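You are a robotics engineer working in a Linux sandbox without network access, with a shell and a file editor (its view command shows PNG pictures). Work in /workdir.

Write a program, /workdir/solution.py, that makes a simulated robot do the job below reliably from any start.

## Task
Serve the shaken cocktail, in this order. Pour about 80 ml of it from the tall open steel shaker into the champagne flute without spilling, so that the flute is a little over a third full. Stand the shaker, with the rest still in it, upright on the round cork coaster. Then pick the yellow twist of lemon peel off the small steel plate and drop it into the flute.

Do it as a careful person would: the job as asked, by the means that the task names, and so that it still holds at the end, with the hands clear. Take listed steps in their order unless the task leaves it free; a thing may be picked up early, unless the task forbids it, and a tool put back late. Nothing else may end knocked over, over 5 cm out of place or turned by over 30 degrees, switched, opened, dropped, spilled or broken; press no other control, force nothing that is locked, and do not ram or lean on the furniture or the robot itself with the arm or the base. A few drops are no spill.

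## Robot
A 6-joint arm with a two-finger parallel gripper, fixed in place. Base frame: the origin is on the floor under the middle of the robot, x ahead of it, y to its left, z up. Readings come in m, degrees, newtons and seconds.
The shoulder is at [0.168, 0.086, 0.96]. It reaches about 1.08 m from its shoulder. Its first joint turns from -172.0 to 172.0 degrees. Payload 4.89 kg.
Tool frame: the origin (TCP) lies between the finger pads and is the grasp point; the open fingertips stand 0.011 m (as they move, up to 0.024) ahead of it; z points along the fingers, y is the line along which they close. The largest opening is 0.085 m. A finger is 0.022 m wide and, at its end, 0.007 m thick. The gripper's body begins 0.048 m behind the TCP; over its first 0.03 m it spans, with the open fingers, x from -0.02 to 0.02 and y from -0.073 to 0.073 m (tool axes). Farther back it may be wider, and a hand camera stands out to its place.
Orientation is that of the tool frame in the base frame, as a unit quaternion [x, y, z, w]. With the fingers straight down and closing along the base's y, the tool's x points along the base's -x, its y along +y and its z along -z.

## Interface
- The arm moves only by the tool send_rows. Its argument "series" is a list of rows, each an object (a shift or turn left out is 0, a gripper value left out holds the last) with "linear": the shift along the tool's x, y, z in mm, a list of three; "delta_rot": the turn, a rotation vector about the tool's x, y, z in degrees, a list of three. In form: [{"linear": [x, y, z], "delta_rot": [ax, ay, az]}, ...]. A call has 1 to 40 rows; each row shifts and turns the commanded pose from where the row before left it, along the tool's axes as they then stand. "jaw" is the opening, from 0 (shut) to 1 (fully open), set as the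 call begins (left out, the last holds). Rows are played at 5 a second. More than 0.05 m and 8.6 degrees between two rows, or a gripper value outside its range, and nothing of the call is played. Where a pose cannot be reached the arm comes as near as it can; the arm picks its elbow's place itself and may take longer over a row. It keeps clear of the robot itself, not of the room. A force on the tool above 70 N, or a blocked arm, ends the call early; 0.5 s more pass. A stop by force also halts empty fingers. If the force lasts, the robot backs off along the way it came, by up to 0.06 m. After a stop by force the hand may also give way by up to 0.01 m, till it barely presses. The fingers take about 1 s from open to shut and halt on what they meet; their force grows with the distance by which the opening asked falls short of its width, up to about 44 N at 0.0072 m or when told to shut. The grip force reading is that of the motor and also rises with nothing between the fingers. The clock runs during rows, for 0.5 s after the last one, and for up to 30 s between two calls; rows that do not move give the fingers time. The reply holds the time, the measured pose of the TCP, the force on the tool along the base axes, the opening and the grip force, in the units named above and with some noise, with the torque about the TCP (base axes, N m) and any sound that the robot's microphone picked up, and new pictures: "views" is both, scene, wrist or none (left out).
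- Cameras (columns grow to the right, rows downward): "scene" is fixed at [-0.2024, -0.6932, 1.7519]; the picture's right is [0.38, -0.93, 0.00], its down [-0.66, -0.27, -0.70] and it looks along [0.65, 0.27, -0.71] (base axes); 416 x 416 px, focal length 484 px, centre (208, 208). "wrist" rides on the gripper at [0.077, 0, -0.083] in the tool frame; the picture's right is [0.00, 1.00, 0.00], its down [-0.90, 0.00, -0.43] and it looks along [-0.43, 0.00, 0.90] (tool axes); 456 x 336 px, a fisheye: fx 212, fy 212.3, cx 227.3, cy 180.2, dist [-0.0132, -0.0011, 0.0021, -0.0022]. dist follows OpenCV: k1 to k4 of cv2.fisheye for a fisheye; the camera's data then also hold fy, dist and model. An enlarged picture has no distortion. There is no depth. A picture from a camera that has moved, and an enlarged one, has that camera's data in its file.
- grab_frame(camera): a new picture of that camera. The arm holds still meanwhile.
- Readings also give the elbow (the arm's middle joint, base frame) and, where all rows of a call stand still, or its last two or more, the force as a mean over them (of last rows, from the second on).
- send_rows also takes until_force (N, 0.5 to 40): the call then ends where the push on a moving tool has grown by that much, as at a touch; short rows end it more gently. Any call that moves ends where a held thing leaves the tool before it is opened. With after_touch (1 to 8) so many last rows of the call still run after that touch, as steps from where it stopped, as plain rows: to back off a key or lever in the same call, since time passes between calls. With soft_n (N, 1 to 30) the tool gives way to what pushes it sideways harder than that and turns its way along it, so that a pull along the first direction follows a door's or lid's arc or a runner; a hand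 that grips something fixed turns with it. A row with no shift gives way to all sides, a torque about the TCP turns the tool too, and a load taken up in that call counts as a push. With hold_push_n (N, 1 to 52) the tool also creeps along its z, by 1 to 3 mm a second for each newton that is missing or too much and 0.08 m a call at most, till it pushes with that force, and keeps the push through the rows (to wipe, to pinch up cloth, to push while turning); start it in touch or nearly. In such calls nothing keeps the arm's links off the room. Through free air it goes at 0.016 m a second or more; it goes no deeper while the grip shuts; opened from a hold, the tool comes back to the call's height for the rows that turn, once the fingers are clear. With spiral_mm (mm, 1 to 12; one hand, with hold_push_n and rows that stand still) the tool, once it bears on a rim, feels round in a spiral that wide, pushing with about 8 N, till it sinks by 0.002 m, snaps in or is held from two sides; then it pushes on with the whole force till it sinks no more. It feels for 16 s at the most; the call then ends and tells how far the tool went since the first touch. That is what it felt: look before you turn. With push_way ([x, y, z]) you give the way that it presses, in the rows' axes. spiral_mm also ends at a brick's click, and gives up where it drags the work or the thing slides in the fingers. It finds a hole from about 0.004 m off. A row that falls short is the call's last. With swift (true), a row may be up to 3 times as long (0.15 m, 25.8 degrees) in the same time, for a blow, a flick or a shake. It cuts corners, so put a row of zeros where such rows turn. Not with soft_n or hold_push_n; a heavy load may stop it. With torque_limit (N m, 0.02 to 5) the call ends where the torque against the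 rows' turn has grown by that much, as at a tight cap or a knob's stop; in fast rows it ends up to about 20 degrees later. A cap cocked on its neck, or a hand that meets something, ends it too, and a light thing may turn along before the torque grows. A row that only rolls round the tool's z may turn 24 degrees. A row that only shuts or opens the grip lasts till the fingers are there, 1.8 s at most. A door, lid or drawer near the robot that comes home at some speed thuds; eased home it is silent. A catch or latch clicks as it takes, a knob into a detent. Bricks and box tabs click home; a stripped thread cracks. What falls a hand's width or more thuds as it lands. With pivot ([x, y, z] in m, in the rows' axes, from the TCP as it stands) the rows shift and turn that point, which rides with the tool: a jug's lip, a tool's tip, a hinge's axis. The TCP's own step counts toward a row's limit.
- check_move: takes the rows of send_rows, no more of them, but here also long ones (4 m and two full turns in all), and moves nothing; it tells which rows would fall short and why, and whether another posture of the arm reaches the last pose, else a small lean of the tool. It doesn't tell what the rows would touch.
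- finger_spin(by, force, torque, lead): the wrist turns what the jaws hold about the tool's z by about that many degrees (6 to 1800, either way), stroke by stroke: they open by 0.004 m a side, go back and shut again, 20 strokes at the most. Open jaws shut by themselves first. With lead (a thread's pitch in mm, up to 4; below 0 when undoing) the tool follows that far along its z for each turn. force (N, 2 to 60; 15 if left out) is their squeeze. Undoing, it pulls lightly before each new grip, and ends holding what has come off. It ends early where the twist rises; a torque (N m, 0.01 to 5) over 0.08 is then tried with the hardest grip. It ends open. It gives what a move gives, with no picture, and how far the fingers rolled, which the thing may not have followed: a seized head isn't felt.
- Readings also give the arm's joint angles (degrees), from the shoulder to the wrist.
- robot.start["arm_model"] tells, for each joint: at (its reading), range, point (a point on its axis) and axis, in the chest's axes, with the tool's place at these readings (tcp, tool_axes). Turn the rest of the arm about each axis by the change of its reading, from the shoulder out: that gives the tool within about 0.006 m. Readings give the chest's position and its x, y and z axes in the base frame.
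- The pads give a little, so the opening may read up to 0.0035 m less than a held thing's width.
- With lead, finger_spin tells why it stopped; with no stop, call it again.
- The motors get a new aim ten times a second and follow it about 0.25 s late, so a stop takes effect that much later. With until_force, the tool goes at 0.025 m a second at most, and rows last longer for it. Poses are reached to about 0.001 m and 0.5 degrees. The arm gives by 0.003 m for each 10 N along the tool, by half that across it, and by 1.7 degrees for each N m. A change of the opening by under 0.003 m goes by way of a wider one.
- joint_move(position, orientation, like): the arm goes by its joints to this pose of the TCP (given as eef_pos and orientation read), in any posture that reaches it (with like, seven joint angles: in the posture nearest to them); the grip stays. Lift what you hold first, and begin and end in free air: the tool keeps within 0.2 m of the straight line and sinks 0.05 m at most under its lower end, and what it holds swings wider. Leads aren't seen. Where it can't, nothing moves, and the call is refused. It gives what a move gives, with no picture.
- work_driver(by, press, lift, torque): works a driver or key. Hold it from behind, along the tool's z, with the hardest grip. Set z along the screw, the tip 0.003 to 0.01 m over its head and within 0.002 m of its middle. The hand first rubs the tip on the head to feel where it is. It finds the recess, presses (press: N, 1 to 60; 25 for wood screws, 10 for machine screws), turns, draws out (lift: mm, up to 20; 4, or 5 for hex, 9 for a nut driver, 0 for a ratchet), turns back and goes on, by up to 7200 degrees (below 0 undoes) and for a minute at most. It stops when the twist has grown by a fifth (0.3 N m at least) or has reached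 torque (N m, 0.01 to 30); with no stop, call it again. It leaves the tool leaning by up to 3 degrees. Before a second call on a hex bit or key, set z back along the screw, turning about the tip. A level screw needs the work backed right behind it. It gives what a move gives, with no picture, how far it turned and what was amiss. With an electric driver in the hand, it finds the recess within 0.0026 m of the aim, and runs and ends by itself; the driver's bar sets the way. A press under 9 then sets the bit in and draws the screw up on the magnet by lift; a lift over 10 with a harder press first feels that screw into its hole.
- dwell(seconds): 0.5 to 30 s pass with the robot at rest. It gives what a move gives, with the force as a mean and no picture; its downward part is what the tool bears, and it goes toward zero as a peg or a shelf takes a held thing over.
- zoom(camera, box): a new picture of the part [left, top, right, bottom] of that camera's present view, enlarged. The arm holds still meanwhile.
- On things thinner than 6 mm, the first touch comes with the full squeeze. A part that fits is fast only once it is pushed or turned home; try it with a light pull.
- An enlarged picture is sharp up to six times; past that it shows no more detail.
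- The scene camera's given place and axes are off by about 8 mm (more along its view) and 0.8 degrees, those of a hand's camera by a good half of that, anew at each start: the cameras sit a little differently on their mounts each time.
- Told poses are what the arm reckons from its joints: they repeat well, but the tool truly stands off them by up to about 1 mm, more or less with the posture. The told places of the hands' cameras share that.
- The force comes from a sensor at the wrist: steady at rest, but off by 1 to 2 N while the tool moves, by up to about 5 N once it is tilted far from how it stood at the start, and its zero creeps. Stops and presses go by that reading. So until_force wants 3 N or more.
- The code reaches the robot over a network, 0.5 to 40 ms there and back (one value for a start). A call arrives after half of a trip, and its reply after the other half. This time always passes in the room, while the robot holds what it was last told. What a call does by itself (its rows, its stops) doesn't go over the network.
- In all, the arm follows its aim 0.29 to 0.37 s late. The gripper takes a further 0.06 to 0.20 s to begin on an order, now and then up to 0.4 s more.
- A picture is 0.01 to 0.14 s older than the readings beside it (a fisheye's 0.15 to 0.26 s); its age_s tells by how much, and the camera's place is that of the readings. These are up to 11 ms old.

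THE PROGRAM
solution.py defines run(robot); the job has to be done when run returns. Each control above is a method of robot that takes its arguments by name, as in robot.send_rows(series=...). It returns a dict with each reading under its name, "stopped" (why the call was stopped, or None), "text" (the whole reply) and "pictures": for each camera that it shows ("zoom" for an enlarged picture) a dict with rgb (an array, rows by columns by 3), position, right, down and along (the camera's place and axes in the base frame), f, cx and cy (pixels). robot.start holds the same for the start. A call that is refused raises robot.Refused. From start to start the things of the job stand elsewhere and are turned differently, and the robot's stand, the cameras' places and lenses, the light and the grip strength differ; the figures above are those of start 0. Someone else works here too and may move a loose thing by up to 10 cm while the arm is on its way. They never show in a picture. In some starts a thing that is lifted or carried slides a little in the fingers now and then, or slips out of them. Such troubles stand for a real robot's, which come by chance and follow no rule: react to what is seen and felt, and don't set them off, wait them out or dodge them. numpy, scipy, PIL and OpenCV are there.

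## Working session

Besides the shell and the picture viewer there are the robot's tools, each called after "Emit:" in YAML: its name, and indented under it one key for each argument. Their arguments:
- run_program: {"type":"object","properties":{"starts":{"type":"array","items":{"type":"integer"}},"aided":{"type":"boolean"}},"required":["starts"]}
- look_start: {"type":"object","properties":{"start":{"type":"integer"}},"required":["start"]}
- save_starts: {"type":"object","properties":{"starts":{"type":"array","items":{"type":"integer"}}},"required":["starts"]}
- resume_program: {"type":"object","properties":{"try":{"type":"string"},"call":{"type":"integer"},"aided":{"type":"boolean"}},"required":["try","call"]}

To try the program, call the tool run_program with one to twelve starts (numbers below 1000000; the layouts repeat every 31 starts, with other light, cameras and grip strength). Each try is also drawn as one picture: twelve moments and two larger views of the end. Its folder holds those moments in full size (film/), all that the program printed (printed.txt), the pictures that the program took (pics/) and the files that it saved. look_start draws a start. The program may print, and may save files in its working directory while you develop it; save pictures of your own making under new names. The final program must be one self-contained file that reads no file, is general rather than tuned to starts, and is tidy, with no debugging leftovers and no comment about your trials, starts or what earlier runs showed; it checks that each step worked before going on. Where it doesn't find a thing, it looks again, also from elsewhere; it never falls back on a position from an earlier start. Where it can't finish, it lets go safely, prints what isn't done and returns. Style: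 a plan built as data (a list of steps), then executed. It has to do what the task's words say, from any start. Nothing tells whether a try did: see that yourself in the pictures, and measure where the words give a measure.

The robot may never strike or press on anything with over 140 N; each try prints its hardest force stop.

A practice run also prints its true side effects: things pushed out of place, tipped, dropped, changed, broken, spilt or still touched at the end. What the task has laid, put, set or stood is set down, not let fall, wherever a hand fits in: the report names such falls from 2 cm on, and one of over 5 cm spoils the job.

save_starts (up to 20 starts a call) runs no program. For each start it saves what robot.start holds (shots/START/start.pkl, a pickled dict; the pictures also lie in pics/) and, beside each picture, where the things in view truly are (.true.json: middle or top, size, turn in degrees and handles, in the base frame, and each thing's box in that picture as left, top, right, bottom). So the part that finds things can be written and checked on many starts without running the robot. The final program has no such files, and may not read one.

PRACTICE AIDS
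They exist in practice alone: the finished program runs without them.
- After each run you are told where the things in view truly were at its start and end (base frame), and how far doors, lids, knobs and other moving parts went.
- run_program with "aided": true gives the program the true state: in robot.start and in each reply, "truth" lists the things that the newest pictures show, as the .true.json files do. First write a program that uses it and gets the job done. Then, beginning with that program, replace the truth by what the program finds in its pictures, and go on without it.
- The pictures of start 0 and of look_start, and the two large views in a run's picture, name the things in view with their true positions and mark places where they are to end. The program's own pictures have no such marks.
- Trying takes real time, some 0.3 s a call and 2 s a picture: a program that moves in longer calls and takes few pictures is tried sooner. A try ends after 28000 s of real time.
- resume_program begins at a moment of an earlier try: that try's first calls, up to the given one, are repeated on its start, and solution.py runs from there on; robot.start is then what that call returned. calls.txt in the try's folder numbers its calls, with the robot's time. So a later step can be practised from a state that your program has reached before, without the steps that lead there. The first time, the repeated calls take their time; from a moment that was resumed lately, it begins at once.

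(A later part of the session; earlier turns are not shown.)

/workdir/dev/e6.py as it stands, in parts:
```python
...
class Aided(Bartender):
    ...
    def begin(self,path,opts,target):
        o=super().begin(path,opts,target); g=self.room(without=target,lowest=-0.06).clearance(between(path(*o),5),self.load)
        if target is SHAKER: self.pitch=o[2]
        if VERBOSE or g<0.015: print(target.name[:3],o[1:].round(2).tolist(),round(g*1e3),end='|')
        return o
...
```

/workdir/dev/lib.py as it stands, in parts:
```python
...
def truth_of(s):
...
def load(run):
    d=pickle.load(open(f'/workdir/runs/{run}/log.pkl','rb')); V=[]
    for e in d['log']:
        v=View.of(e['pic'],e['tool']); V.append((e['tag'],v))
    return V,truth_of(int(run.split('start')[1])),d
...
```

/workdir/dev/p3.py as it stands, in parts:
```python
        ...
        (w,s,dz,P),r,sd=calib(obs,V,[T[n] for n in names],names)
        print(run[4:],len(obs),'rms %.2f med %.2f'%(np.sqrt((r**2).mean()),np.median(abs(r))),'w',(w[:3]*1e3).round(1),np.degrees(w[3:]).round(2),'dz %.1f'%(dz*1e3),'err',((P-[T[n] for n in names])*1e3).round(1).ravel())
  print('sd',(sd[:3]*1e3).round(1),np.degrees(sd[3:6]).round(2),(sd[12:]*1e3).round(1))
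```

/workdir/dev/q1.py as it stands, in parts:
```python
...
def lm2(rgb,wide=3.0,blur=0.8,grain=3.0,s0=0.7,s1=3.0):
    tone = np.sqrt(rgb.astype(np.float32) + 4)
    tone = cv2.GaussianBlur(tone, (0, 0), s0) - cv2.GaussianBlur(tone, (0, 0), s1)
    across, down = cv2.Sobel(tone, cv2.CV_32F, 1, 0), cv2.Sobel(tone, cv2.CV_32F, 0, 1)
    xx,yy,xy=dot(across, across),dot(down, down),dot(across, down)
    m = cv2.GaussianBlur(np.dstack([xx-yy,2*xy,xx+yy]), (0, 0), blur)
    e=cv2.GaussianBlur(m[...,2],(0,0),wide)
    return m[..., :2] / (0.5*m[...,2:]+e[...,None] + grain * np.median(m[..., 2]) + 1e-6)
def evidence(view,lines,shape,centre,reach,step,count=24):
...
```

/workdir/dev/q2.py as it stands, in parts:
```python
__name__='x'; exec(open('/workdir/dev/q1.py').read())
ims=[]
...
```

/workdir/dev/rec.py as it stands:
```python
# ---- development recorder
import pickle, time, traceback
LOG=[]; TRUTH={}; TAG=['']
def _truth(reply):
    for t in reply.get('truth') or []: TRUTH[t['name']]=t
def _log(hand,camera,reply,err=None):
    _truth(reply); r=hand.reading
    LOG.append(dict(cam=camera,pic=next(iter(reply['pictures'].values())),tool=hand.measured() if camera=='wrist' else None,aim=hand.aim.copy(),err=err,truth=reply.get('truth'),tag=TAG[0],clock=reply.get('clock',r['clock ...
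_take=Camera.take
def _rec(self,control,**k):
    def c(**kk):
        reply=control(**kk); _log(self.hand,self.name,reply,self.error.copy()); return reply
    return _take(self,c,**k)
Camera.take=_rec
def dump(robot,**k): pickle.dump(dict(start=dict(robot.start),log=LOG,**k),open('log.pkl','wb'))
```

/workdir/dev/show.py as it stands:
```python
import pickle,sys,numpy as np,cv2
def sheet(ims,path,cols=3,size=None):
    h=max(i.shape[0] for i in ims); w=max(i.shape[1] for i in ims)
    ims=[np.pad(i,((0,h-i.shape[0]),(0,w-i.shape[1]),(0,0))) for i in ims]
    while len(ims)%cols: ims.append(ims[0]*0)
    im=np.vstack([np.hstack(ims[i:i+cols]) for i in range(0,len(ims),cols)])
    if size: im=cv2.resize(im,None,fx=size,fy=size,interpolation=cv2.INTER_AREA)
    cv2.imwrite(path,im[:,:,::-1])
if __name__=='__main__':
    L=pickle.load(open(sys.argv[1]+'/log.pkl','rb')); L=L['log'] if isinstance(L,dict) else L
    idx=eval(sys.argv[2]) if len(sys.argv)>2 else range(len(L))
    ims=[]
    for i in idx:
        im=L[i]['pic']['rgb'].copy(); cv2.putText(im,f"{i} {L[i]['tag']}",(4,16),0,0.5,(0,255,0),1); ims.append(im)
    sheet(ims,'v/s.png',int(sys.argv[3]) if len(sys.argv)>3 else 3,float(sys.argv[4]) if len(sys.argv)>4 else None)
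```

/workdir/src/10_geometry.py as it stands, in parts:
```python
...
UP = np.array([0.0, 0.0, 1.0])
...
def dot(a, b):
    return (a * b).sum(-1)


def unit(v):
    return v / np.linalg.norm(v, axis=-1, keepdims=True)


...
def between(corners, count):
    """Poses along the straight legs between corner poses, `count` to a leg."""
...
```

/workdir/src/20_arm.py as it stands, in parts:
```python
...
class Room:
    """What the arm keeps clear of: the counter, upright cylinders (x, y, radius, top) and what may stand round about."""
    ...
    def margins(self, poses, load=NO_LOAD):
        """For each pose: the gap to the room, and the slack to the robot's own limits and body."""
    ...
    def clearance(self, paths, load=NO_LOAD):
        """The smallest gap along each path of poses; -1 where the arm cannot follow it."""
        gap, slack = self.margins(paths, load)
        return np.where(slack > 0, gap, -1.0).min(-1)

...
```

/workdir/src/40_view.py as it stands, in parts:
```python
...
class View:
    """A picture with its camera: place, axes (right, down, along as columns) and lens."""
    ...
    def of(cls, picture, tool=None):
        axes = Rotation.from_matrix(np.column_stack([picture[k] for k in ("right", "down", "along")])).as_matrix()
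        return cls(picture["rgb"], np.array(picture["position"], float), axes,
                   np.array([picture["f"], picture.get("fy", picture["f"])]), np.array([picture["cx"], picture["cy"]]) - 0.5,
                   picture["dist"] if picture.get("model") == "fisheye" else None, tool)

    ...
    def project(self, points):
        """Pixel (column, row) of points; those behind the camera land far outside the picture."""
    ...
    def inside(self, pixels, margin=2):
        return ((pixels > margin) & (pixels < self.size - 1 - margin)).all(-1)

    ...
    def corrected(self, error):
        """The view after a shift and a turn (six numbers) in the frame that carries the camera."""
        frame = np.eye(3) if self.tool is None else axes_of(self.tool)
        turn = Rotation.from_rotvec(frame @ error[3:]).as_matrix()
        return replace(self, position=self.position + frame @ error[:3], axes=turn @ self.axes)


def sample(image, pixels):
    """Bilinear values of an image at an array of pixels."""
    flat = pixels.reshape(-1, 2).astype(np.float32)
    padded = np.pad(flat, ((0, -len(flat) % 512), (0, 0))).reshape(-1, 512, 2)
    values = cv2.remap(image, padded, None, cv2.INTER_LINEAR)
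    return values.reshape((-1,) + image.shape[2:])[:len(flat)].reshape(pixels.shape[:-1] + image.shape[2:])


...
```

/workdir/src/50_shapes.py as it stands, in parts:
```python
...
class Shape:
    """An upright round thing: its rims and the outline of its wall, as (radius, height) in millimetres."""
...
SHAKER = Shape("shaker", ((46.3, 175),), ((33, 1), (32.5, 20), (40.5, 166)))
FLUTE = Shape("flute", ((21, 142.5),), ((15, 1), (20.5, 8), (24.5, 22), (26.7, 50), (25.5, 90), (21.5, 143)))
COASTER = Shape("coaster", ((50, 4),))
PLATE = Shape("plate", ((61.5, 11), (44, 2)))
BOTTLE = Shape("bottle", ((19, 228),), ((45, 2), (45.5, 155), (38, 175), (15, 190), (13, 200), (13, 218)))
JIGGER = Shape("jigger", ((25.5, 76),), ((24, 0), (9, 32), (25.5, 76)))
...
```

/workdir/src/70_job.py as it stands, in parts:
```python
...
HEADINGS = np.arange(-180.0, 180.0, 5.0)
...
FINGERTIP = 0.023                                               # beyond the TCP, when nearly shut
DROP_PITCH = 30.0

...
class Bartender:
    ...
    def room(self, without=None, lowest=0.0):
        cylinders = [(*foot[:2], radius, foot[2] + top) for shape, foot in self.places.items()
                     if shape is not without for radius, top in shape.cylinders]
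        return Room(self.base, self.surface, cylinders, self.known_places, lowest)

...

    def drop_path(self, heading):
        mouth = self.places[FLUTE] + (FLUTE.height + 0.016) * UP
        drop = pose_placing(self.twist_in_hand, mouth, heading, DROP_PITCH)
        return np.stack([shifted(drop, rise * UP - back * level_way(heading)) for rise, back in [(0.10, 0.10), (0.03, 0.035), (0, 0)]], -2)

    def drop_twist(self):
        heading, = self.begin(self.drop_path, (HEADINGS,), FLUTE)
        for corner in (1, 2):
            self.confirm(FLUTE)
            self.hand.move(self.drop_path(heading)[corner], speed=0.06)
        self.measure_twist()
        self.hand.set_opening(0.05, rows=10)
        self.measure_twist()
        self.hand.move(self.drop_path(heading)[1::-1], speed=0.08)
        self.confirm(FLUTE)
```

```bash
cd /workdir && cat > dev/t7.py <<'EOF'
exec(open('/workdir/dev/lib.py').read())
class R: pass
for s in [18,3,10,25,27]:
    r=R(); r.start=pickle.load(open(f'/workdir/shots/{s}/start.pkl','rb')); b=Bartender(r); T=truth_of(s)
    b.places={sh:np.append(T[sh.name],0.92) for sh in [SHAKER,FLUTE,COASTER,PLATE,BOTTLE,JIGGER]}; K=[p.copy() for p in b.places.values()]
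    b.places[SHAKER]=b.places[COASTER]+0.006*UP; b.twist_in_hand=np.array([0,0,0.02])
    print('start',s,'flute dist',np.linalg.norm(T['flute']-b.base[:2]).round(2),'to shaker',np.linalg.norm(T['flute']-T['coaster']).round(2),'bottle',np.linalg.norm(T['flute']-T['bottle']).round(2))
    rho=np.degrees(np.arctan2(*(T['flute']-b.base[:2])[::-1]))
    for DROP_PITCH in [30,45]:
      for kp in [K,[]]:
        b.known_places=kp; g=b.room(without=FLUTE,lowest=-0.06).clearance(between(b.drop_path(rho+np.arange(-120,121,10.)),5))
        print(DROP_PITCH,len(kp),' '.join('%3d'%max(-9,x*1e3) if x>-1 else '  .' for x in g))
    print('start gap',Room(b.base,0.5,[],[]).margins(b.hand.aim[None]))
EOF
python3 dev/t7.py
```

```text
start 18 flute dist 0.73 to shaker 0.41 bottle 0.29
30 6   .   .   .   .   .   .   .  -9  -9  -9   .   .   .  -9  -9  -9  -2  -4  -4  -8  -9   .   .   .   .
30 0   .   .   .   .   .   .   .  -9  -9  -9   .   .   .  -9  -9  -9  -2  -4  -4  -8  13   .   .   .   .
45 6   .   .   .  80  73  60  42  22   7  -7   .   .  -9  -9  -9   8  13   9  10   4  16   .   .   .   .
45 0   .   .   .  80  73  60  42  22   7  -7   .   .  -9  -9  -9   8  13   9  10   4  16   .   .   .   .
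start gap (array([0.0428]), array([0.0964]))
start 3 flute dist 0.77 to shaker 0.42 bottle 0.34
30 6   .   .   .   .   .   .   .   2  -9  -9   .   .   .  -9  -9  -6  -9  -9  -9  -9  -9   .   .   .   .
30 0   .   .   .   .   .   .   .   2  -9  -9   .   .   .  -9  -9  -6  -9  -9  -9  -9  11   .   .   .   .
45 6   .   .   .   .  71  64  52  37  24  13   .   .   .   8  17   9   0  -2  -3  -9  22   .   .   .   .
45 0   .   .   .   .  71  64  52  37  24  13   .   .   .   8  17   9   0  -2  -3  -9  22   .   .   .   .
start gap (array([-0.0187]), array([0.088]))
start 10 flute dist 0.7 to shaker 0.36 bottle 0.26
30 6   .   .   .   .   .   .   .  -6  -9  -9   .   .   .  -9  -9  -9  -9  -4   0   2   4  -9   .   .   .
30 0   .   .   .   .   .   .   .  -6  -9  -9   .   .   .  -9  -9  -9  -9  -4   0   2   4   8   .   .   .
45 6   .   .   .  91  80  62  39  11  -7  -9   .   .  -9  -9  -9   0  16  13  14  15  11  38   .   .   .
45 0   .   .   .  91  80  62  39  11  -7  -9   .   .  -9  -9  -9   0  16  13  14  15  11  38   .   .   .
start gap (array([-0.044]), array([0.0602]))
start 25 flute dist 0.76 to shaker 0.38 bottle 0.34
30 6   .   .   .   .   .   .   .   0   4  -6   .   .   .  -9  -9  -9  -9  -9  -9  -9  14   .   .   .   .
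30 0   .   .   .   .   .   .   .   0   4  -6   .   .   .  -9  -9  -9  -9  -9  -9  -9  14   .   .   .   .
45 6   .   .   .   .  99  92  78  61  42  23   .   .   .   2  12   9   2   0  -1  -9  16   .   .   .   .
45 0   .   .   .   .  99  92  78  61  42  23   .   .   .   2  12   9   2   0  -1  -9  16   .   .   .   .
start gap (array([0.0197]), array([0.0983]))
start 27 flute dist 0.57 to shaker 0.34 bottle 0.21
30 6   .   .   .   .   .   .   .   4  -9  -9   .   .  -4  -9  -9  -9  -9  -9  -9  -9  -9  -9  -9   0   .
30 0   .   .   .   .   .   .   .   4  -9  -9   .   .  -4  -9  -9  -9  -9  -9  -9  -9  -9  -9  -9   0   .
45 6  83  78  72  69  71  56  31  12   0   0   .   .   1  -9  -9  -9  -9  -9  -9  -9  -9  -9  -9  -1   .
45 0  83  78  72  69  71  56  31  12   0   0   .   .   1  -9  -9  -9  -9  -9  -9  -9  -9  -9  -9  -1   .
start gap (array([0.0673]), array([0.0954]))
```

```bash
cd /workdir && python3 - <<'EOF'
p='src/70_job.py'; s=open(p).read()
s=s.replace("DROP_PITCH = 30.0","DROP_PITCHES = (30.0, 38.0, 46.0)                               # a flat hand holds the twist edge down")
s=s.replace("def drop_path(self, heading):","def drop_path(self, heading, pitch):").replace("mouth, heading, DROP_PITCH)","mouth, heading, pitch)")
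s=s.replace("heading, = self.begin(self.drop_path, (HEADINGS,), FLUTE)","option = self.begin(self.drop_path, (HEADINGS, DROP_PITCHES), FLUTE)").replace("self.drop_path(heading)[","self.drop_path(*option)[")
open(p,'w').write(s)
EOF
cat src/[1-7]*.py dev/rec.py dev/e6.py > solution.py; (python3 dev/fake.py "[18,3]" > /tmp/a.txt & python3 dev/fake.py "[10,27]" > /tmp/b.txt; wait); cat /tmp/a.txt /tmp/b.txt
```

```text
start 18 [-70  45  50][-20  52  49][80 48 42]sha [0.16, 32.0] 50|flu [] 83|coa [0.16] 51|pla [90.0] 56|flu [38.0] 71|statics 194 pail stand_shaker 32 0.57 0.15 T 152

start 3 [-80  45  50][-20  52  49][90 48 43]sha [0.16, 32.0] 62|flu [] 13|coa [0.16] 51|pla [90.0] 60|flu [38.0] 64|statics 181 pail stand_shaker 32 0.56 0.15 T 151

start 10 [-80  45  50][-20  52  49][80 56 42]sha [0.16, 36.0] 25|flu [] 71|coa [0.16] 61|pla [90.0] 56|flu [38.0] 88|statics 93 pail stand_shaker 32 0.68 0.16 T 151

start 27 [-90  45  50][-30  52  49][110  64  43]sha [0.11, 36.0] 32|flu [] 44|coa [0.16] 64|pla [90.0] 75|flu [38.0] 91|statics 62 pail stand_shaker 31 0.62 0.18 T 147
```

Emit:
run_program:
  starts: [94,96,97,98,102,103,105,109,110,111,114,120]
  aided: true

```text
start 94: the program ran to its end; ended at 189 s after 125 calls; force stops 0; side effects: none; picture: runs/018_start94/film.png
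truly, at the start (base frame, m): cocktail shaker middle [0.151, -0.561, 1.008], turned -169.0 degrees; champagne flute middle [0.295, -0.56, 0.991], turned -4.0 degrees; coaster middle [0.553, -0.408, 0.923], turned 81.0 degrees; lemon twist middle [0.568, -0.609, 0.927], turned 0.0 degrees
truly, at the end (base frame, m): cocktail shaker middle [0.553, -0.409, 1.014], turned -159.0 degrees; champagne flute middle [0.295, -0.56, 0.991], turned -4.0 degrees; coaster middle [0.553, -0.408, 0.923], turned 81.0 degrees; jigger middle [0.381, -0.445, 0.958], turned 0.0 degrees; garnish plate middle [0.57, -0.61, 0.926], turned 0.0 degrees; Ivystill gin bottle middle [0.174, -0.378, 1.036], turned 6.0 degrees; ice tongs middle [0.73, -0.588, 0.935], turned 88.0 degrees; ice cube middle [0.766, -0.424, 1.007], turned -151.0 degrees; ice cube middle [0.795, -0.442, 0.983], turned -75.0 degrees

start 96: the program ran to its end; ended at 50 s after 44 calls; force stops 0; side effects: shaker is still touched; picture: runs/018_start96/film.png
truly, at the start (base frame, m): cocktail shaker middle [0.212, -0.594, 1.008], turned -147.0 degrees; champagne flute middle [0.207, -0.756, 0.991], turned 165.0 degrees; coaster middle [0.497, -0.447, 0.923], turned -45.0 degrees; lemon twist middle [0.518, -0.659, 0.927], turned 0.0 degrees
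truly, at the end (base frame, m): cocktail shaker middle [0.211, -0.593, 1.172], turned -147.0 degrees; champagne flute middle [0.207, -0.756, 0.991], turned 165.0 degrees; lemon twist middle [0.518, -0.659, 0.927], turned 0.0 degrees; Ivystill gin bottle middle [0.124, -0.428, 1.036], turned 6.0 degrees; jigger middle [0.331, -0.495, 0.958], turned 0.0 degrees; garnish plate middle [0.52, -0.66, 0.926], turned 0.0 degrees; shaker cap middle [-0.11, -0.428, 0.988], turned 0.0 degrees; strainer lid middle [-0.11, -0.428, 0.958], turned 0.0 degrees
SETBACK pour no room for the hand at the flute 49.7|

start 97: the program ran to its end; ended at 203 s after 127 calls; force stops 0; side effects: none; picture: runs/018_start97/film.png
truly, at the start (base frame, m): cocktail shaker middle [0.388, -0.45, 1.008], turned 179.0 degrees; champagne flute middle [0.257, -0.693, 0.991], turned -99.0 degrees; coaster middle [0.54, -0.543, 0.923], turned -54.0 degrees; lemon twist middle [0.518, -0.709, 0.927], turned 0.0 degrees
truly, at the end (base frame, m): cocktail shaker middle [0.553, -0.535, 1.014], turned -52.0 degrees; champagne flute middle [0.257, -0.693, 0.991], turned -99.0 degrees; coaster middle [0.54, -0.543, 0.923], turned -54.0 degrees; jigger middle [0.331, -0.545, 0.958], turned 0.0 degrees; garnish plate middle [0.52, -0.71, 0.926], turned 0.0 degrees; Ivystill gin bottle middle [0.124, -0.478, 1.036], turned 6.0 degrees; ice tongs middle [0.68, -0.688, 0.935], turned 88.0 degrees; ice cube middle [0.716, -0.524, 1.007], turned -151.0 degrees; ice cube middle [0.714, -0.479, 1.007], turned 154.0 degrees; ice cube middle [0.722, -0.523, 0.983], turned -117.0 degrees; ice cube middle [0.713, -0.495, 0.983], turned -179.0 degrees; ice cube middle [0.722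, -0.52, 0.959], turned -151.0 degrees; ice cube middle [0.745, -0.542, 0.983], turned -75.0 degrees
stand_shaker slid [6 0 6] 28.0 8|stand_shaker MOVED shaker 0.015 146.0|

start 98: the program ran to its end; ended at 200 s after 127 calls; force stops 0; side effects: none; picture: runs/018_start98/film.png
truly, at the start (base frame, m): cocktail shaker middle [0.196, -0.61, 1.008], turned 177.0 degrees; champagne flute middle [0.442, -0.349, 0.991], turned 171.0 degrees; coaster middle [0.554, -0.384, 0.923], turned -120.0 degrees; lemon twist middle [0.568, -0.609, 0.927], turned 0.0 degrees; Ivystill gin bottle middle [0.174, -0.378, 1.036], turned 6.0 degrees; jigger middle [0.381, -0.445, 0.958], turned 0.0 degrees
truly, at the end (base frame, m): cocktail shaker middle [0.553, -0.384, 1.014], turned -138.0 degrees; champagne flute middle [0.442, -0.349, 0.991], turned 171.0 degrees; coaster middle [0.554, -0.384, 0.923], turned -120.0 degrees; Ivystill gin bottle middle [0.174, -0.378, 1.036], turned 6.0 degrees; jigger middle [0.381, -0.445, 0.958], turned 0.0 degrees

start 102: the program ran to its end; ended at 175 s after 110 calls; force stops 0; side effects: none; picture: runs/018_start102/film.png
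truly, at the start (base frame, m): cocktail shaker middle [0.075, -0.581, 1.008], turned 27.0 degrees; champagne flute middle [0.419, -0.365, 0.991], turned -34.0 degrees; coaster middle [0.549, -0.467, 0.923], turned 81.0 degrees; lemon twist middle [0.518, -0.609, 0.927], turned 0.0 degrees
truly, at the end (base frame, m): cocktail shaker middle [0.549, -0.467, 1.014], turned -108.0 degrees; champagne flute middle [0.419, -0.365, 0.991], turned -34.0 degrees; coaster middle [0.549, -0.467, 0.923], turned 81.0 degrees; lemon twist middle [0.518, -0.607, 0.927], turned 0.0 degrees; garnish plate middle [0.52, -0.61, 0.926], turned 0.0 degrees; ice tongs middle [0.68, -0.588, 0.935], turned 88.0 degrees; jigger middle [0.331, -0.445, 0.958], turned 0.0 degrees; ice cube middle [0.716, -0.424, 1.007], turned -151.0 degrees; ice cube middle [0.722, -0.423, 0.983], turned -117.0 degrees; ice cube middle [0.713, -0.395, 0.983], turned -179.0 degrees; ice cube middle [0.714, -0.379, 1.007], turned 154.0 degrees; ice cube middle [0.723, -0.379, 0.96], turned 150.0 degrees; ice pail middle [0.76, -0.4, 0.97], turned 0.0 degrees; ice cube middle [0.734, -0.361, 0.983], turned 121.0 degrees; ice cube middle [0.757, -0.352, 1.007], turned 92.0 degrees; bar spoon middle [0.86, -0.755, 0.924], turned 2.0 degrees
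truly, parts that move: grenadine pump slides from 0 (shut) to 13 (open) mm: -0 at the start, -0 to -0 on the way, -0 at the end
SETBACK pick_up_twist stopped in row 4: the held thing left the tool; the commanded pose is now the measured one 173.3|

start 103: the program ran to its end; ended at 206 s after 127 calls; force stops 0; side effects: none; picture: runs/018_start103/film.png
truly, at the start (base frame, m): cocktail shaker middle [0.242, -0.55, 1.008], turned -95.0 degrees; champagne flute middle [0.289, -0.659, 0.991], turned -29.0 degrees; coaster middle [0.582, -0.444, 0.923], turned 145.0 degrees; lemon twist middle [0.568, -0.659, 0.927], turned 0.0 degrees; Ivystill gin bottle middle [0.174, -0.428, 1.036], turned 6.0 degrees; shaker cap middle [-0.06, -0.428, 0.988], turned 0.0 degrees; jigger middle [0.381, -0.495, 0.958], turned 0.0 degrees; strainer lid middle [-0.06, -0.428, 0.958], turned 0.0 degrees; sugar syrup bottle middle [-0.109, -0.622, 0.985], turned -75.0 degrees; ice cube middle [-0.192, -0.558, 0.99], turned -2.0 degrees
truly, at the end (base frame, m): cocktail shaker middle [0.585, -0.441, 1.014], turned -62.0 degrees; champagne flute middle [0.289, -0.659, 0.991], turned -29.0 degrees; coaster middle [0.582, -0.444, 0.923], turned 145.0 degrees; jigger middle [0.381, -0.495, 0.958], turned 0.0 degrees; garnish plate middle [0.57, -0.66, 0.926], turned 0.0 degrees; Ivystill gin bottle middle [0.174, -0.428, 1.036], turned 6.0 degrees; ice tongs middle [0.73, -0.638, 0.935], turned 88.0 degrees; ice cube middle [0.766, -0.474, 1.007], turned -151.0 degrees
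pour slid [-2  0 -1] 40.9 63|stand_shaker slid [4 0 1] 40.9 0|stand_shaker MOVED shaker 0.004 139.6|

start 105: the program ran to its end; ended at 208 s after 127 calls; force stops 0; side effects: none; picture: runs/018_start105/film.png
truly, at the start (base frame, m): cocktail shaker middle [0.075, -0.68, 1.008], turned -41.0 degrees; champagne flute middle [0.188, -0.555, 0.991], turned 171.0 degrees; coaster middle [0.423, -0.412, 0.923], turned 25.0 degrees; lemon twist middle [0.468, -0.659, 0.927], turned 0.0 degrees; Ivystill gin bottle middle [0.074, -0.428, 1.036], turned 6.0 degrees; jigger middle [0.281, -0.495, 0.958], turned 0.0 degrees
truly, at the end (base frame, m): cocktail shaker middle [0.422, -0.412, 1.014], turned 64.0 degrees; champagne flute middle [0.188, -0.555, 0.991], turned 171.0 degrees; coaster middle [0.423, -0.412, 0.923], turned 25.0 degrees; jigger middle [0.281, -0.495, 0.958], turned 0.0 degrees; garnish plate middle [0.47, -0.66, 0.926], turned 0.0 degrees; Ivystill gin bottle middle [0.074, -0.428, 1.036], turned 6.0 degrees; ice tongs middle [0.63, -0.638, 0.935], turned 88.0 degrees
truly, parts that move: grenadine pump slides from 0 (shut) to 13 (open) mm: -0 at the start, -0 to -0 on the way, -0 at the end

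start 109: the program ran to its end; ended at 182 s after 125 calls; force stops 0; side effects: none; picture: runs/018_start109/film.png
truly, at the start (base frame, m): cocktail shaker middle [0.291, -0.496, 1.008], turned -3.0 degrees; champagne flute middle [0.551, -0.49, 0.991], turned 18.0 degrees; coaster middle [0.453, -0.352, 0.923], turned 174.0 degrees; lemon twist middle [0.568, -0.609, 0.927], turned 0.0 degrees; Ivystill gin bottle middle [0.174, -0.378, 1.036], turned 6.0 degrees; jigger middle [0.381, -0.445, 0.958], turned 0.0 degrees
truly, at the end (base frame, m): cocktail shaker middle [0.456, -0.357, 1.014], turned -86.0 degrees; champagne flute middle [0.551, -0.49, 0.991], turned 18.0 degrees; coaster middle [0.453, -0.352, 0.923], turned 174.0 degrees; jigger middle [0.381, -0.445, 0.958], turned 0.0 degrees; garnish plate middle [0.57, -0.61, 0.926], turned 0.0 degrees; ice tongs middle [0.73, -0.588, 0.935], turned 88.0 degrees; ice cube middle [0.766, -0.424, 1.007], turned -151.0 degrees; Ivystill gin bottle middle [0.174, -0.378, 1.036], turned 6.0 degrees; ice cube middle [0.764, -0.379, 1.007], turned 154.0 degrees; ice cube middle [0.81, -0.4, 1.007], turned 30.0 degrees; ice cube middle [0.807, -0.352, 1.007], turned 92.0 degrees; ice pail middle [0.81, -0.4, 0.97], turned 0.0 degrees
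stand_shaker slid [4 0 2] 41.0 4|stand_shaker MOVED shaker 0.006 129.8|

start 110: the program ran to its end; ended at 200 s after 126 calls; force stops 0; side effects: none; picture: runs/018_start110/film.png
truly, at the start (base frame, m): cocktail shaker middle [0.226, -0.552, 1.008], turned 105.0 degrees; champagne flute middle [0.362, -0.561, 0.991], turned -59.0 degrees; coaster middle [0.441, -0.427, 0.923], turned 20.0 degrees; lemon twist middle [0.518, -0.609, 0.927], turned 0.0 degrees; Ivystill gin bottle middle [0.124, -0.378, 1.036], turned 6.0 degrees; shaker cap middle [-0.11, -0.378, 0.988], turned 0.0 degrees; jigger middle [0.331, -0.445, 0.958], turned 0.0 degrees; sugar syrup bottle middle [-0.159, -0.572, 0.985], turned -75.0 degrees; strainer lid middle [-0.11, -0.378, 0.958], turned 0.0 degrees; ice cube middle [-0.242, -0.508, 0.99], turned -2.0 degrees
truly, at the end (base frame, m): cocktail shaker middle [0.44, -0.427, 1.014], turned -111.0 degrees; champagne flute middle [0.362, -0.561, 0.991], turned -59.0 degrees; coaster middle [0.441, -0.427, 0.923], turned 20.0 degrees; jigger middle [0.331, -0.445, 0.958], turned 0.0 degrees; Ivystill gin bottle middle [0.124, -0.378, 1.036], turned 6.0 degrees; garnish plate middle [0.52, -0.61, 0.926], turned 0.0 degrees

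start 111: the program ran to its end; ended at 210 s after 127 calls; force stops 0; side effects: none; picture: runs/018_start111/film.png
truly, at the start (base frame, m): cocktail shaker middle [0.402, -0.626, 1.008], turned 43.0 degrees; champagne flute middle [0.27, -0.699, 0.991], turned -123.0 degrees; coaster middle [0.552, -0.397, 0.923], turned 1.0 degrees; lemon twist middle [0.568, -0.659, 0.927], turned 0.0 degrees; Ivystill gin bottle middle [0.174, -0.428, 1.036], turned 6.0 degrees; shaker cap middle [-0.06, -0.428, 0.988], turned 0.0 degrees; sugar syrup bottle middle [-0.109, -0.622, 0.985], turned -75.0 degrees; strainer lid middle [-0.06, -0.428, 0.958], turned 0.0 degrees; ice cube middle [-0.192, -0.558, 0.99], turned -2.0 degrees; ice cube middle [-0.196, -0.54, 0.966], turned 0.0 degrees; gallery tray middle [-0.162, -0.598, 0.963], turned 0.0 degrees; ice cube middle [-0.234, -0.555, 0.989], turned 3.0 degrees; ice cube middle [-0.213, -0.571, 0.965], turned -1.0 degrees; lemon juice bottle middle [-0.202, -0.658, 0.985], turned -5.0 degrees; ice cup middle [-0.212, -0.55, 0.964], turned 0.0 degrees; foil cork cage middle [-0.359, -0.524, 1.205], turned 0.0 degrees
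truly, at the end (base frame, m): cocktail shaker middle [0.545, -0.407, 1.014], turned 46.0 degrees; champagne flute middle [0.27, -0.699, 0.991], turned -123.0 degrees; coaster middle [0.552, -0.397, 0.923], turned 1.0 degrees; jigger middle [0.381, -0.495, 0.958], turned 0.0 degrees; garnish plate middle [0.57, -0.66, 0.926], turned 0.0 degrees; Ivystill gin bottle middle [0.174, -0.428, 1.036], turned 6.0 degrees
pour slid [ 0  0 -7] 42.9 57|stand_shaker slid [15  0  2] 42.9 7|stand_shaker MOVED shaker 0.012 143.3|

start 114: the program ran to its end; ended at 203 s after 127 calls; force stops 0; side effects: none; picture: runs/018_start114/film.png
truly, at the start (base frame, m): cocktail shaker middle [0.147, -0.612, 1.008], turned -152.0 degrees; champagne flute middle [0.303, -0.627, 0.991], turned 122.0 degrees; coaster middle [0.467, -0.505, 0.923], turned -6.0 degrees; lemon twist middle [0.468, -0.659, 0.927], turned 0.0 degrees; Ivystill gin bottle middle [0.074, -0.428, 1.036], turned 6.0 degrees; shaker cap middle [-0.16, -0.428, 0.988], turned 0.0 degrees; jigger middle [0.281, -0.495, 0.958], turned 0.0 degrees; strainer lid middle [-0.16, -0.428, 0.958], turned 0.0 degrees; sugar syrup bottle middle [-0.209, -0.622, 0.985], turned -75.0 degrees
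truly, at the end (base frame, m): cocktail shaker middle [0.464, -0.506, 1.014], turned -136.0 degrees; champagne flute middle [0.303, -0.627, 0.991], turned 122.0 degrees; coaster middle [0.467, -0.505, 0.923], turned -6.0 degrees; jigger middle [0.281, -0.495, 0.958], turned 0.0 degrees; Ivystill gin bottle middle [0.074, -0.428, 1.036], turned 6.0 degrees; garnish plate middle [0.47, -0.66, 0.926], turned 0.0 degrees
pick_up_shaker slid [3 0 0] 36.0 3|pour slid [-1  0 -8] 46.8 57|stand_shaker slid [6 0 0] 46.8 2|

start 120: the program ran to its end; ended at 200 s after 125 calls; force stops 0; side effects: none; picture: runs/018_start120/film.png
truly, at the start (base frame, m): cocktail shaker middle [0.022, -0.526, 1.008], turned 3.0 degrees; champagne flute middle [0.183, -0.552, 0.991], turned 129.0 degrees; coaster middle [0.476, -0.377, 0.923], turned -170.0 degrees; lemon twist middle [0.468, -0.609, 0.927], turned 0.0 degrees; jigger middle [0.281, -0.445, 0.958], turned 0.0 degrees
truly, at the end (base frame, m): cocktail shaker middle [0.476, -0.377, 1.014], turned 78.0 degrees; champagne flute middle [0.183, -0.552, 0.991], turned 129.0 degrees; coaster middle [0.476, -0.377, 0.923], turned -171.0 degrees; jigger middle [0.281, -0.445, 0.958], turned 0.0 degrees; garnish plate middle [0.47, -0.61, 0.926], turned 0.0 degrees; Ivystill gin bottle middle [0.074, -0.378, 1.036], turned 6.0 degrees; ice tongs middle [0.63, -0.588, 0.935], turned 88.0 degrees
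```

```bash
cd /workdir && cat >> dev/lib.py <<'EOF'
RUNS=sorted((p.split('/')[-2] for p in glob.glob('/workdir/runs/018_*/log.pkl')),key=lambda r:int(r.split('start')[1]))
def raw(e):
    return View.of(e['pic'],e['tool'])
def tru(e,name):
    for t in e['truth'] or []:
        if name in t['name'] and 'cap' not in t['name'] and (name!='bottle' or 'gin' in t['name']): return t
EOF
cat > dev/q4.py <<'EOF'
__name__='x'; exec(open('/workdir/dev/q1.py').read())
SHAKER = Shape("shaker", ((47, 174.8),(44.6,174.8)), ((33, 1), (32.5, 20), (40.5, 166)))
def smap(VL,sh,c,reach,step):
    E=[evidence(v,L,sh,c,reach,step) for v,L in VL]; return sum(e[0] for e in E)/np.maximum(sum(e[1] for e in E),0.7),E[0][2]
def fit(VL,sh,p,reach):
    for r,st in [(reach,0.001),(0.0015,0.0001)]:
        M,m=smap(VL,sh,p,r,st); i=np.unravel_index(M.argmax(),M.shape); p=p+[m[i[0]],m[i[1]],0]
    return p,M.max()
out={}
for run in RUNS:
    V,T,d=load(run); Lg=d['log']; obs=[]
    looks=[list(range(4*k,4*k+4)) for k in range(4)]
    todo=[(l,sh) for l in looks for sh in [SHAKER,COASTER,PLATE,JIGGER]]+[([17],SHAKER),([18],SHAKER)]
    C={}
    for l,sh in todo:
        for i in l:
            if i not in C: C[i]=lm2(V[i][1].rgb)
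        p,s=fit([(V[i][1],C[i]) for i in l],sh,np.append(T[sh.name],0.92),0.04 if l[0]==0 else 0.016); h=sh.rims[0][1]/1000*UP
        if s>0.25: obs.append((V[l[0]][1],V[l[0]][1].project(p+h),np.append(T[sh.name],0.92)+h))
    def res(x): return np.r_[np.ravel([(v.corrected(x[6:] if v.tool is None else x[:6]).project(P)-u)*np.linalg.norm(P-v.position)/v.focal for v,u,P in obs])/0.0005,x/np.repeat([0.004,0.007,0.008,0.014],3)]
    o=optimize.least_squares(res,np.zeros(12),loss='soft_l1',x_scale=0.001); out[run]=o.x
    print(run,len(obs),'rms %.2f'%(0.5*np.sqrt((o.fun[:-12]**2).mean())),(o.x[:3]*1e3).round(1),np.degrees(o.x[3:6]).round(2),(o.x[6:9]*1e3).round(1),np.degrees(o.x[9:]).round(2))
pickle.dump(out,open('/workdir/dev/true_err.pkl','wb'))
print([(i,e['cam'][0],e['tag']) for i,e in enumerate(Lg)][15:])
EOF
python3 dev/q4.py
```

```text
018_start94 18 rms 2.06 [-3.4  4.  -6.1] [0.02 0.74 0.3 ] [-14.3   8.2 -12. ] [-1.   -0.11  0.19]
018_start96 18 rms 0.62 [-2.   1.3 -4.2] [-0.35  0.13 -0.27] [-5.1  4.  -1.4] [0.52 0.15 0.26]
018_start97 16 rms 0.64 [ 3.  -5.3 -7.6] [ 0.28  0.17 -0.19] [ -2.5   6.1 -23.7] [-0.28  1.13  0.46]
018_start98 18 rms 0.65 [-2.1  1.6 -4.5] [ 0.5   0.03 -0.53] [ 3.5 14.8 -6.8] [-0.69  0.09  0.19]
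018_start102 18 rms 1.49 [-1.9 -2.5 -9.9] [ 0.31  0.21 -0.04] [ 7.9 -2.1 -7.6] [0.81 0.59 0.16]
018_start103 18 rms 0.72 [-0.7 -2.4 -2.9] [-0.35 -0.06  0.26] [-7.1 14.2 -9.2] [-1.21  0.41 -0.03]
018_start105 18 rms 0.60 [ 2.3 -1.9  2.2] [-0.17 -0.33  0.21] [-1.  -2.2 -6.2] [-0.61  0.37  0.02]
018_start109 17 rms 0.87 [ 3.  -0.3  4.2] [ 0.23 -0.18 -0.61] [10.2 13.4 -1.2] [-1.12  0.24  0.83]
018_start110 18 rms 0.58 [-3.5 -2.5 -4.7] [-0.37 -0.02  0.05] [  4.6 -13.9  11.1] [0.57 0.18 0.74]
018_start111 18 rms 0.39 [-2.5 -0.1 -0.5] [ 0.07 -0.15 -0.11] [-0.3  0.3  3.7] [-0.18 -0.08  0.81]
018_start114 18 rms 0.51 [-2.6 -2.4 -2.1] [ 0.12 -0.43  0.08] [-4.7  9.   1.9] [-0.13  1.01  0.63]
018_start120 18 rms 0.88 [-0.3  2.6 -4.7] [ 0.23  0.23 -0.38] [3.3 3.4 6. ] [-0.21 -0.06  0.44]
[(15, 'w', 'survey2'), (16, 'w', 'verify'), (17, 'w', 'pick_up_shaker'), (18, 'w', 'pick_up_shaker'), (19, 'w', 'pick_up_shaker'), (20, 'w', 'pick_up_shaker'), (21, 'w', 'pour'), (22, 'w', 'pour'), (23, 'w', 'pour'), (24, 'w', 'pour77'), (25, 's', 'pour77'), (26, 'w', 'pour79.5'), (27, 's', 'pour79.5'), (28, 'w', 'pour81.3'), (29, 's', 'pour81.3'), (30, 'w', 'pour82.3'), (31, 's', 'pour82.3'), (32, 'w', 'pour82.3'), (33, 'w', 'stand_shaker'), (34, 'w', 'stand_shaker'), (35, 's', 'stand_shaker'), (36, 'w', 'stand_shaker'), (37, 'w', 'stand_shaker'), (38, 'w', 'pick_up_twist'), (39, 'w', 'pick_up_twist'), (40, 'w', 'pick_up_twist'), (41, 'w', 'drop_twist'), (42, 'w', 'drop_twist'), (43, 'w', 'drop_twist'), (44, 'w', 'drop_twist'), (45, 'w', 'drop_twist'), (46, 's', 'final')]
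```

```bash
cd /workdir && cat > dev/q5.py <<'EOF'
__name__='x'; exec(open('/workdir/dev/q1.py').read())
ERR=pickle.load(open('/workdir/dev/true_err.pkl','rb'))
def resp(v,L,P,Tn):
    u=v.project(P); w=unit(v.project(P+0.001*Tn)-u+1e-9); d=np.stack([w[...,1]**2-w[...,0]**2,-2*w[...,0]*w[...,1]],-1); ins=v.inside(u)
    return dot(sample(L,u),d)*ins,ins
spec={'shaker':(55,185),'flute':(35,150),'coaster':(58,20),'plate':(70,22),'jigger':(32,85),'bottle':(52,240)}
acc={}
for run in RUNS:
    V,T,d=load(run)
    for i in list(range(4,16)):
        v=V[i][1].corrected(ERR[run][:6]); L=lm2(v.rgb)
        for n,(Rm,H) in spec.items():
            f=np.append(T[n],0.92)
            if not v.inside(v.project(f+np.array([0,H/2e3,H/1e3])[:,None]*UP),-30).any(): continue
            r=np.arange(0,Rm,0.5)[None,:,None]/1e3; h=np.arange(H,-8,-1.)[:,None,None]/1e3; tw=v.position-f; fa=np.arctan2(tw[1],tw[0]); D=np.hypot(*tw[:2])
            for kind,a in [('near',fa+np.linspace(-1.4,1.4,12)),('far',fa+np.pi+np.linspace(-1.4,1.4,12))]:
                P=f+np.stack(np.broadcast_arrays(r*np.cos(a),r*np.sin(a),h),-1); s,c=resp(v,L,P,np.stack([-np.sin(a),np.cos(a),0*a],-1))
                A=acc.setdefault((n,kind),[0,0]); A[0]=A[0]+s.sum(-1); A[1]=A[1]+c.sum(-1)
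            if D>0.15:
                a=fa+np.array([-1,1])*np.arccos(r/D); P=f+np.stack(np.broadcast_arrays(r*np.cos(a),r*np.sin(a),h),-1); s,c=resp(v,L,P,UP)
                A=acc.setdefault((n,'wall'),[0,0]); A[0]=A[0]+s.sum(-1); A[1]=A[1]+c.sum(-1)
ims=[]
for n,(Rm,H) in spec.items():
    row=[]
    for kind in ['near','far','wall']:
        M=acc[n,kind][0]/np.maximum(acc[n,kind][1],1)
        pk=np.argwhere((M==ndimage.maximum_filter(M,(5,5)))&(M>0.14)); pk=sorted(pk.tolist(),key=lambda p:-M[tuple(p)])[:6]
        if kind!='wall': print(n,kind,[(p[1]/2,H-p[0],round(M[tuple(p)],2)) for p in pk])
        else: print(n,kind,[(H-k,M[k].argmax()/2,round(M[k].max(),2)) for k in range(5,H,max(6,H//12))])
        im=cv2.applyColorMap(np.clip(M*400+40,0,255).astype(np.uint8),cv2.COLORMAP_INFERNO)[...,::-1]; row.append(cv2.resize(im,None,fx=1.5,fy=3,interpolation=cv2.INTER_NEAREST))
    ims.append(np.hstack(row))
H=max(i.shape[0] for i in ims); sheet([np.hstack([np.pad(i,((H-i.shape[0],0),(0,8),(0,0))) for i in ims])],'v/s.png',1,0.75)
EOF
python3 dev/q5.py | sed 's/np.float64//g; s/np.float32//g; s/(\([0-9.]*\))/\1/g'
```

```text
shaker near [(47.0, 175, 0.69), (42.0, 170, 0.58), (34.0, 3, 0.44), (34.5, 13, 0.32), (33.0, 49, 0.24), (32.5, 42, 0.23)]
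shaker far [(46.5, 175, 0.68), (42.0, 170, 0.48), (49.0, 165, 0.38)]
shaker wall [(180, 46.5, 0.63), (165, 46.0, 0.5), (150, 39.5, 0.23), (135, 38.5, 0.4), (120, 37.0, 0.41), (105, 36.5, 0.43), (90, 36.0, 0.44), (75, 35.0, 0.47), (60, 34.0, 0.36), (45, 33.0, 0.41), (30, 32.0, 0.39), (15, 33.5, 0.48)]
flute near [(26.0, 24, 0.38), (20.5, 141, 0.34), (27.0, 53, 0.21)]
flute far [(21.0, 143, 0.34), (20.0, 12, 0.19), (27.5, 47, 0.15)]
flute wall [(145, 19.0, 0.5), (133, 21.5, 0.5), (121, 22.5, 0.53), (109, 22.0, 0.62), (97, 23.0, 0.58), (85, 24.0, 0.54), (73, 25.0, 0.58), (61, 24.5, 0.55), (49, 27.0, 0.56), (37, 26.5, 0.45), (25, 26.0, 0.52), (13, 25.0, 0.46), (1, 23.0, 0.24)]
coaster near [(50.0, 1, 0.85)]
coaster far [(50.5, 4, 0.94)]
coaster wall [(15, 50.0, 0.88), (9, 50.0, 0.94), (3, 50.5, 0.92)]
plate near [(61.0, 10, 0.85), (45.5, 1, 0.53), (16.0, -1, 0.25), (13.0, 9, 0.25), (9.5, 4, 0.24), (36.0, 1, 0.23)]
plate far [(59.0, 11, 0.73), (45.5, 3, 0.61), (13.5, 7, 0.45), (36.0, 2, 0.3)]
plate wall [(17, 61.0, 0.8), (11, 61.0, 0.81), (5, 61.0, 0.81)]
jigger near [(24.0, 0, 0.74), (26.5, 76, 0.72), (9.0, 33, 0.29), (14.0, 52, 0.28)]
jigger far [(26.0, 76, 0.74), (8.5, 36, 0.4), (25.0, -6, 0.24)]
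jigger wall [(80, 26.5, 0.67), (73, 26.0, 0.7), (66, 26.0, 0.68), (59, 25.0, 0.55), (52, 24.0, 0.38), (45, 24.0, 0.23), (38, 22.5, 0.17), (31, 22.5, 0.18), (24, 22.0, 0.29), (17, 22.5, 0.54), (10, 24.0, 0.65), (3, 24.0, 0.69)]
bottle near [(46.0, 16, 0.58), (18.5, 224, 0.47), (16.5, 223, 0.46), (45.5, 156, 0.34), (10.0, 219, 0.33), (45.5, 76, 0.33)]
bottle far [(43.5, 158, 0.38), (42.0, 73, 0.33), (14.0, 234, 0.29), (17.5, 230, 0.26), (32.5, 166, 0.25), (10.5, 179, 0.23)]
bottle wall [(235, 1.0, 0.21), (215, 17.0, 0.19), (195, 10.5, 0.29), (175, 7.5, 0.17), (155, 42.0, 0.45), (135, 44.5, 0.54), (115, 43.5, 0.52), (95, 46.0, 0.42), (75, 45.5, 0.42), (55, 46.0, 0.65), (35, 45.5, 0.6), (15, 45.5, 0.51)]
```

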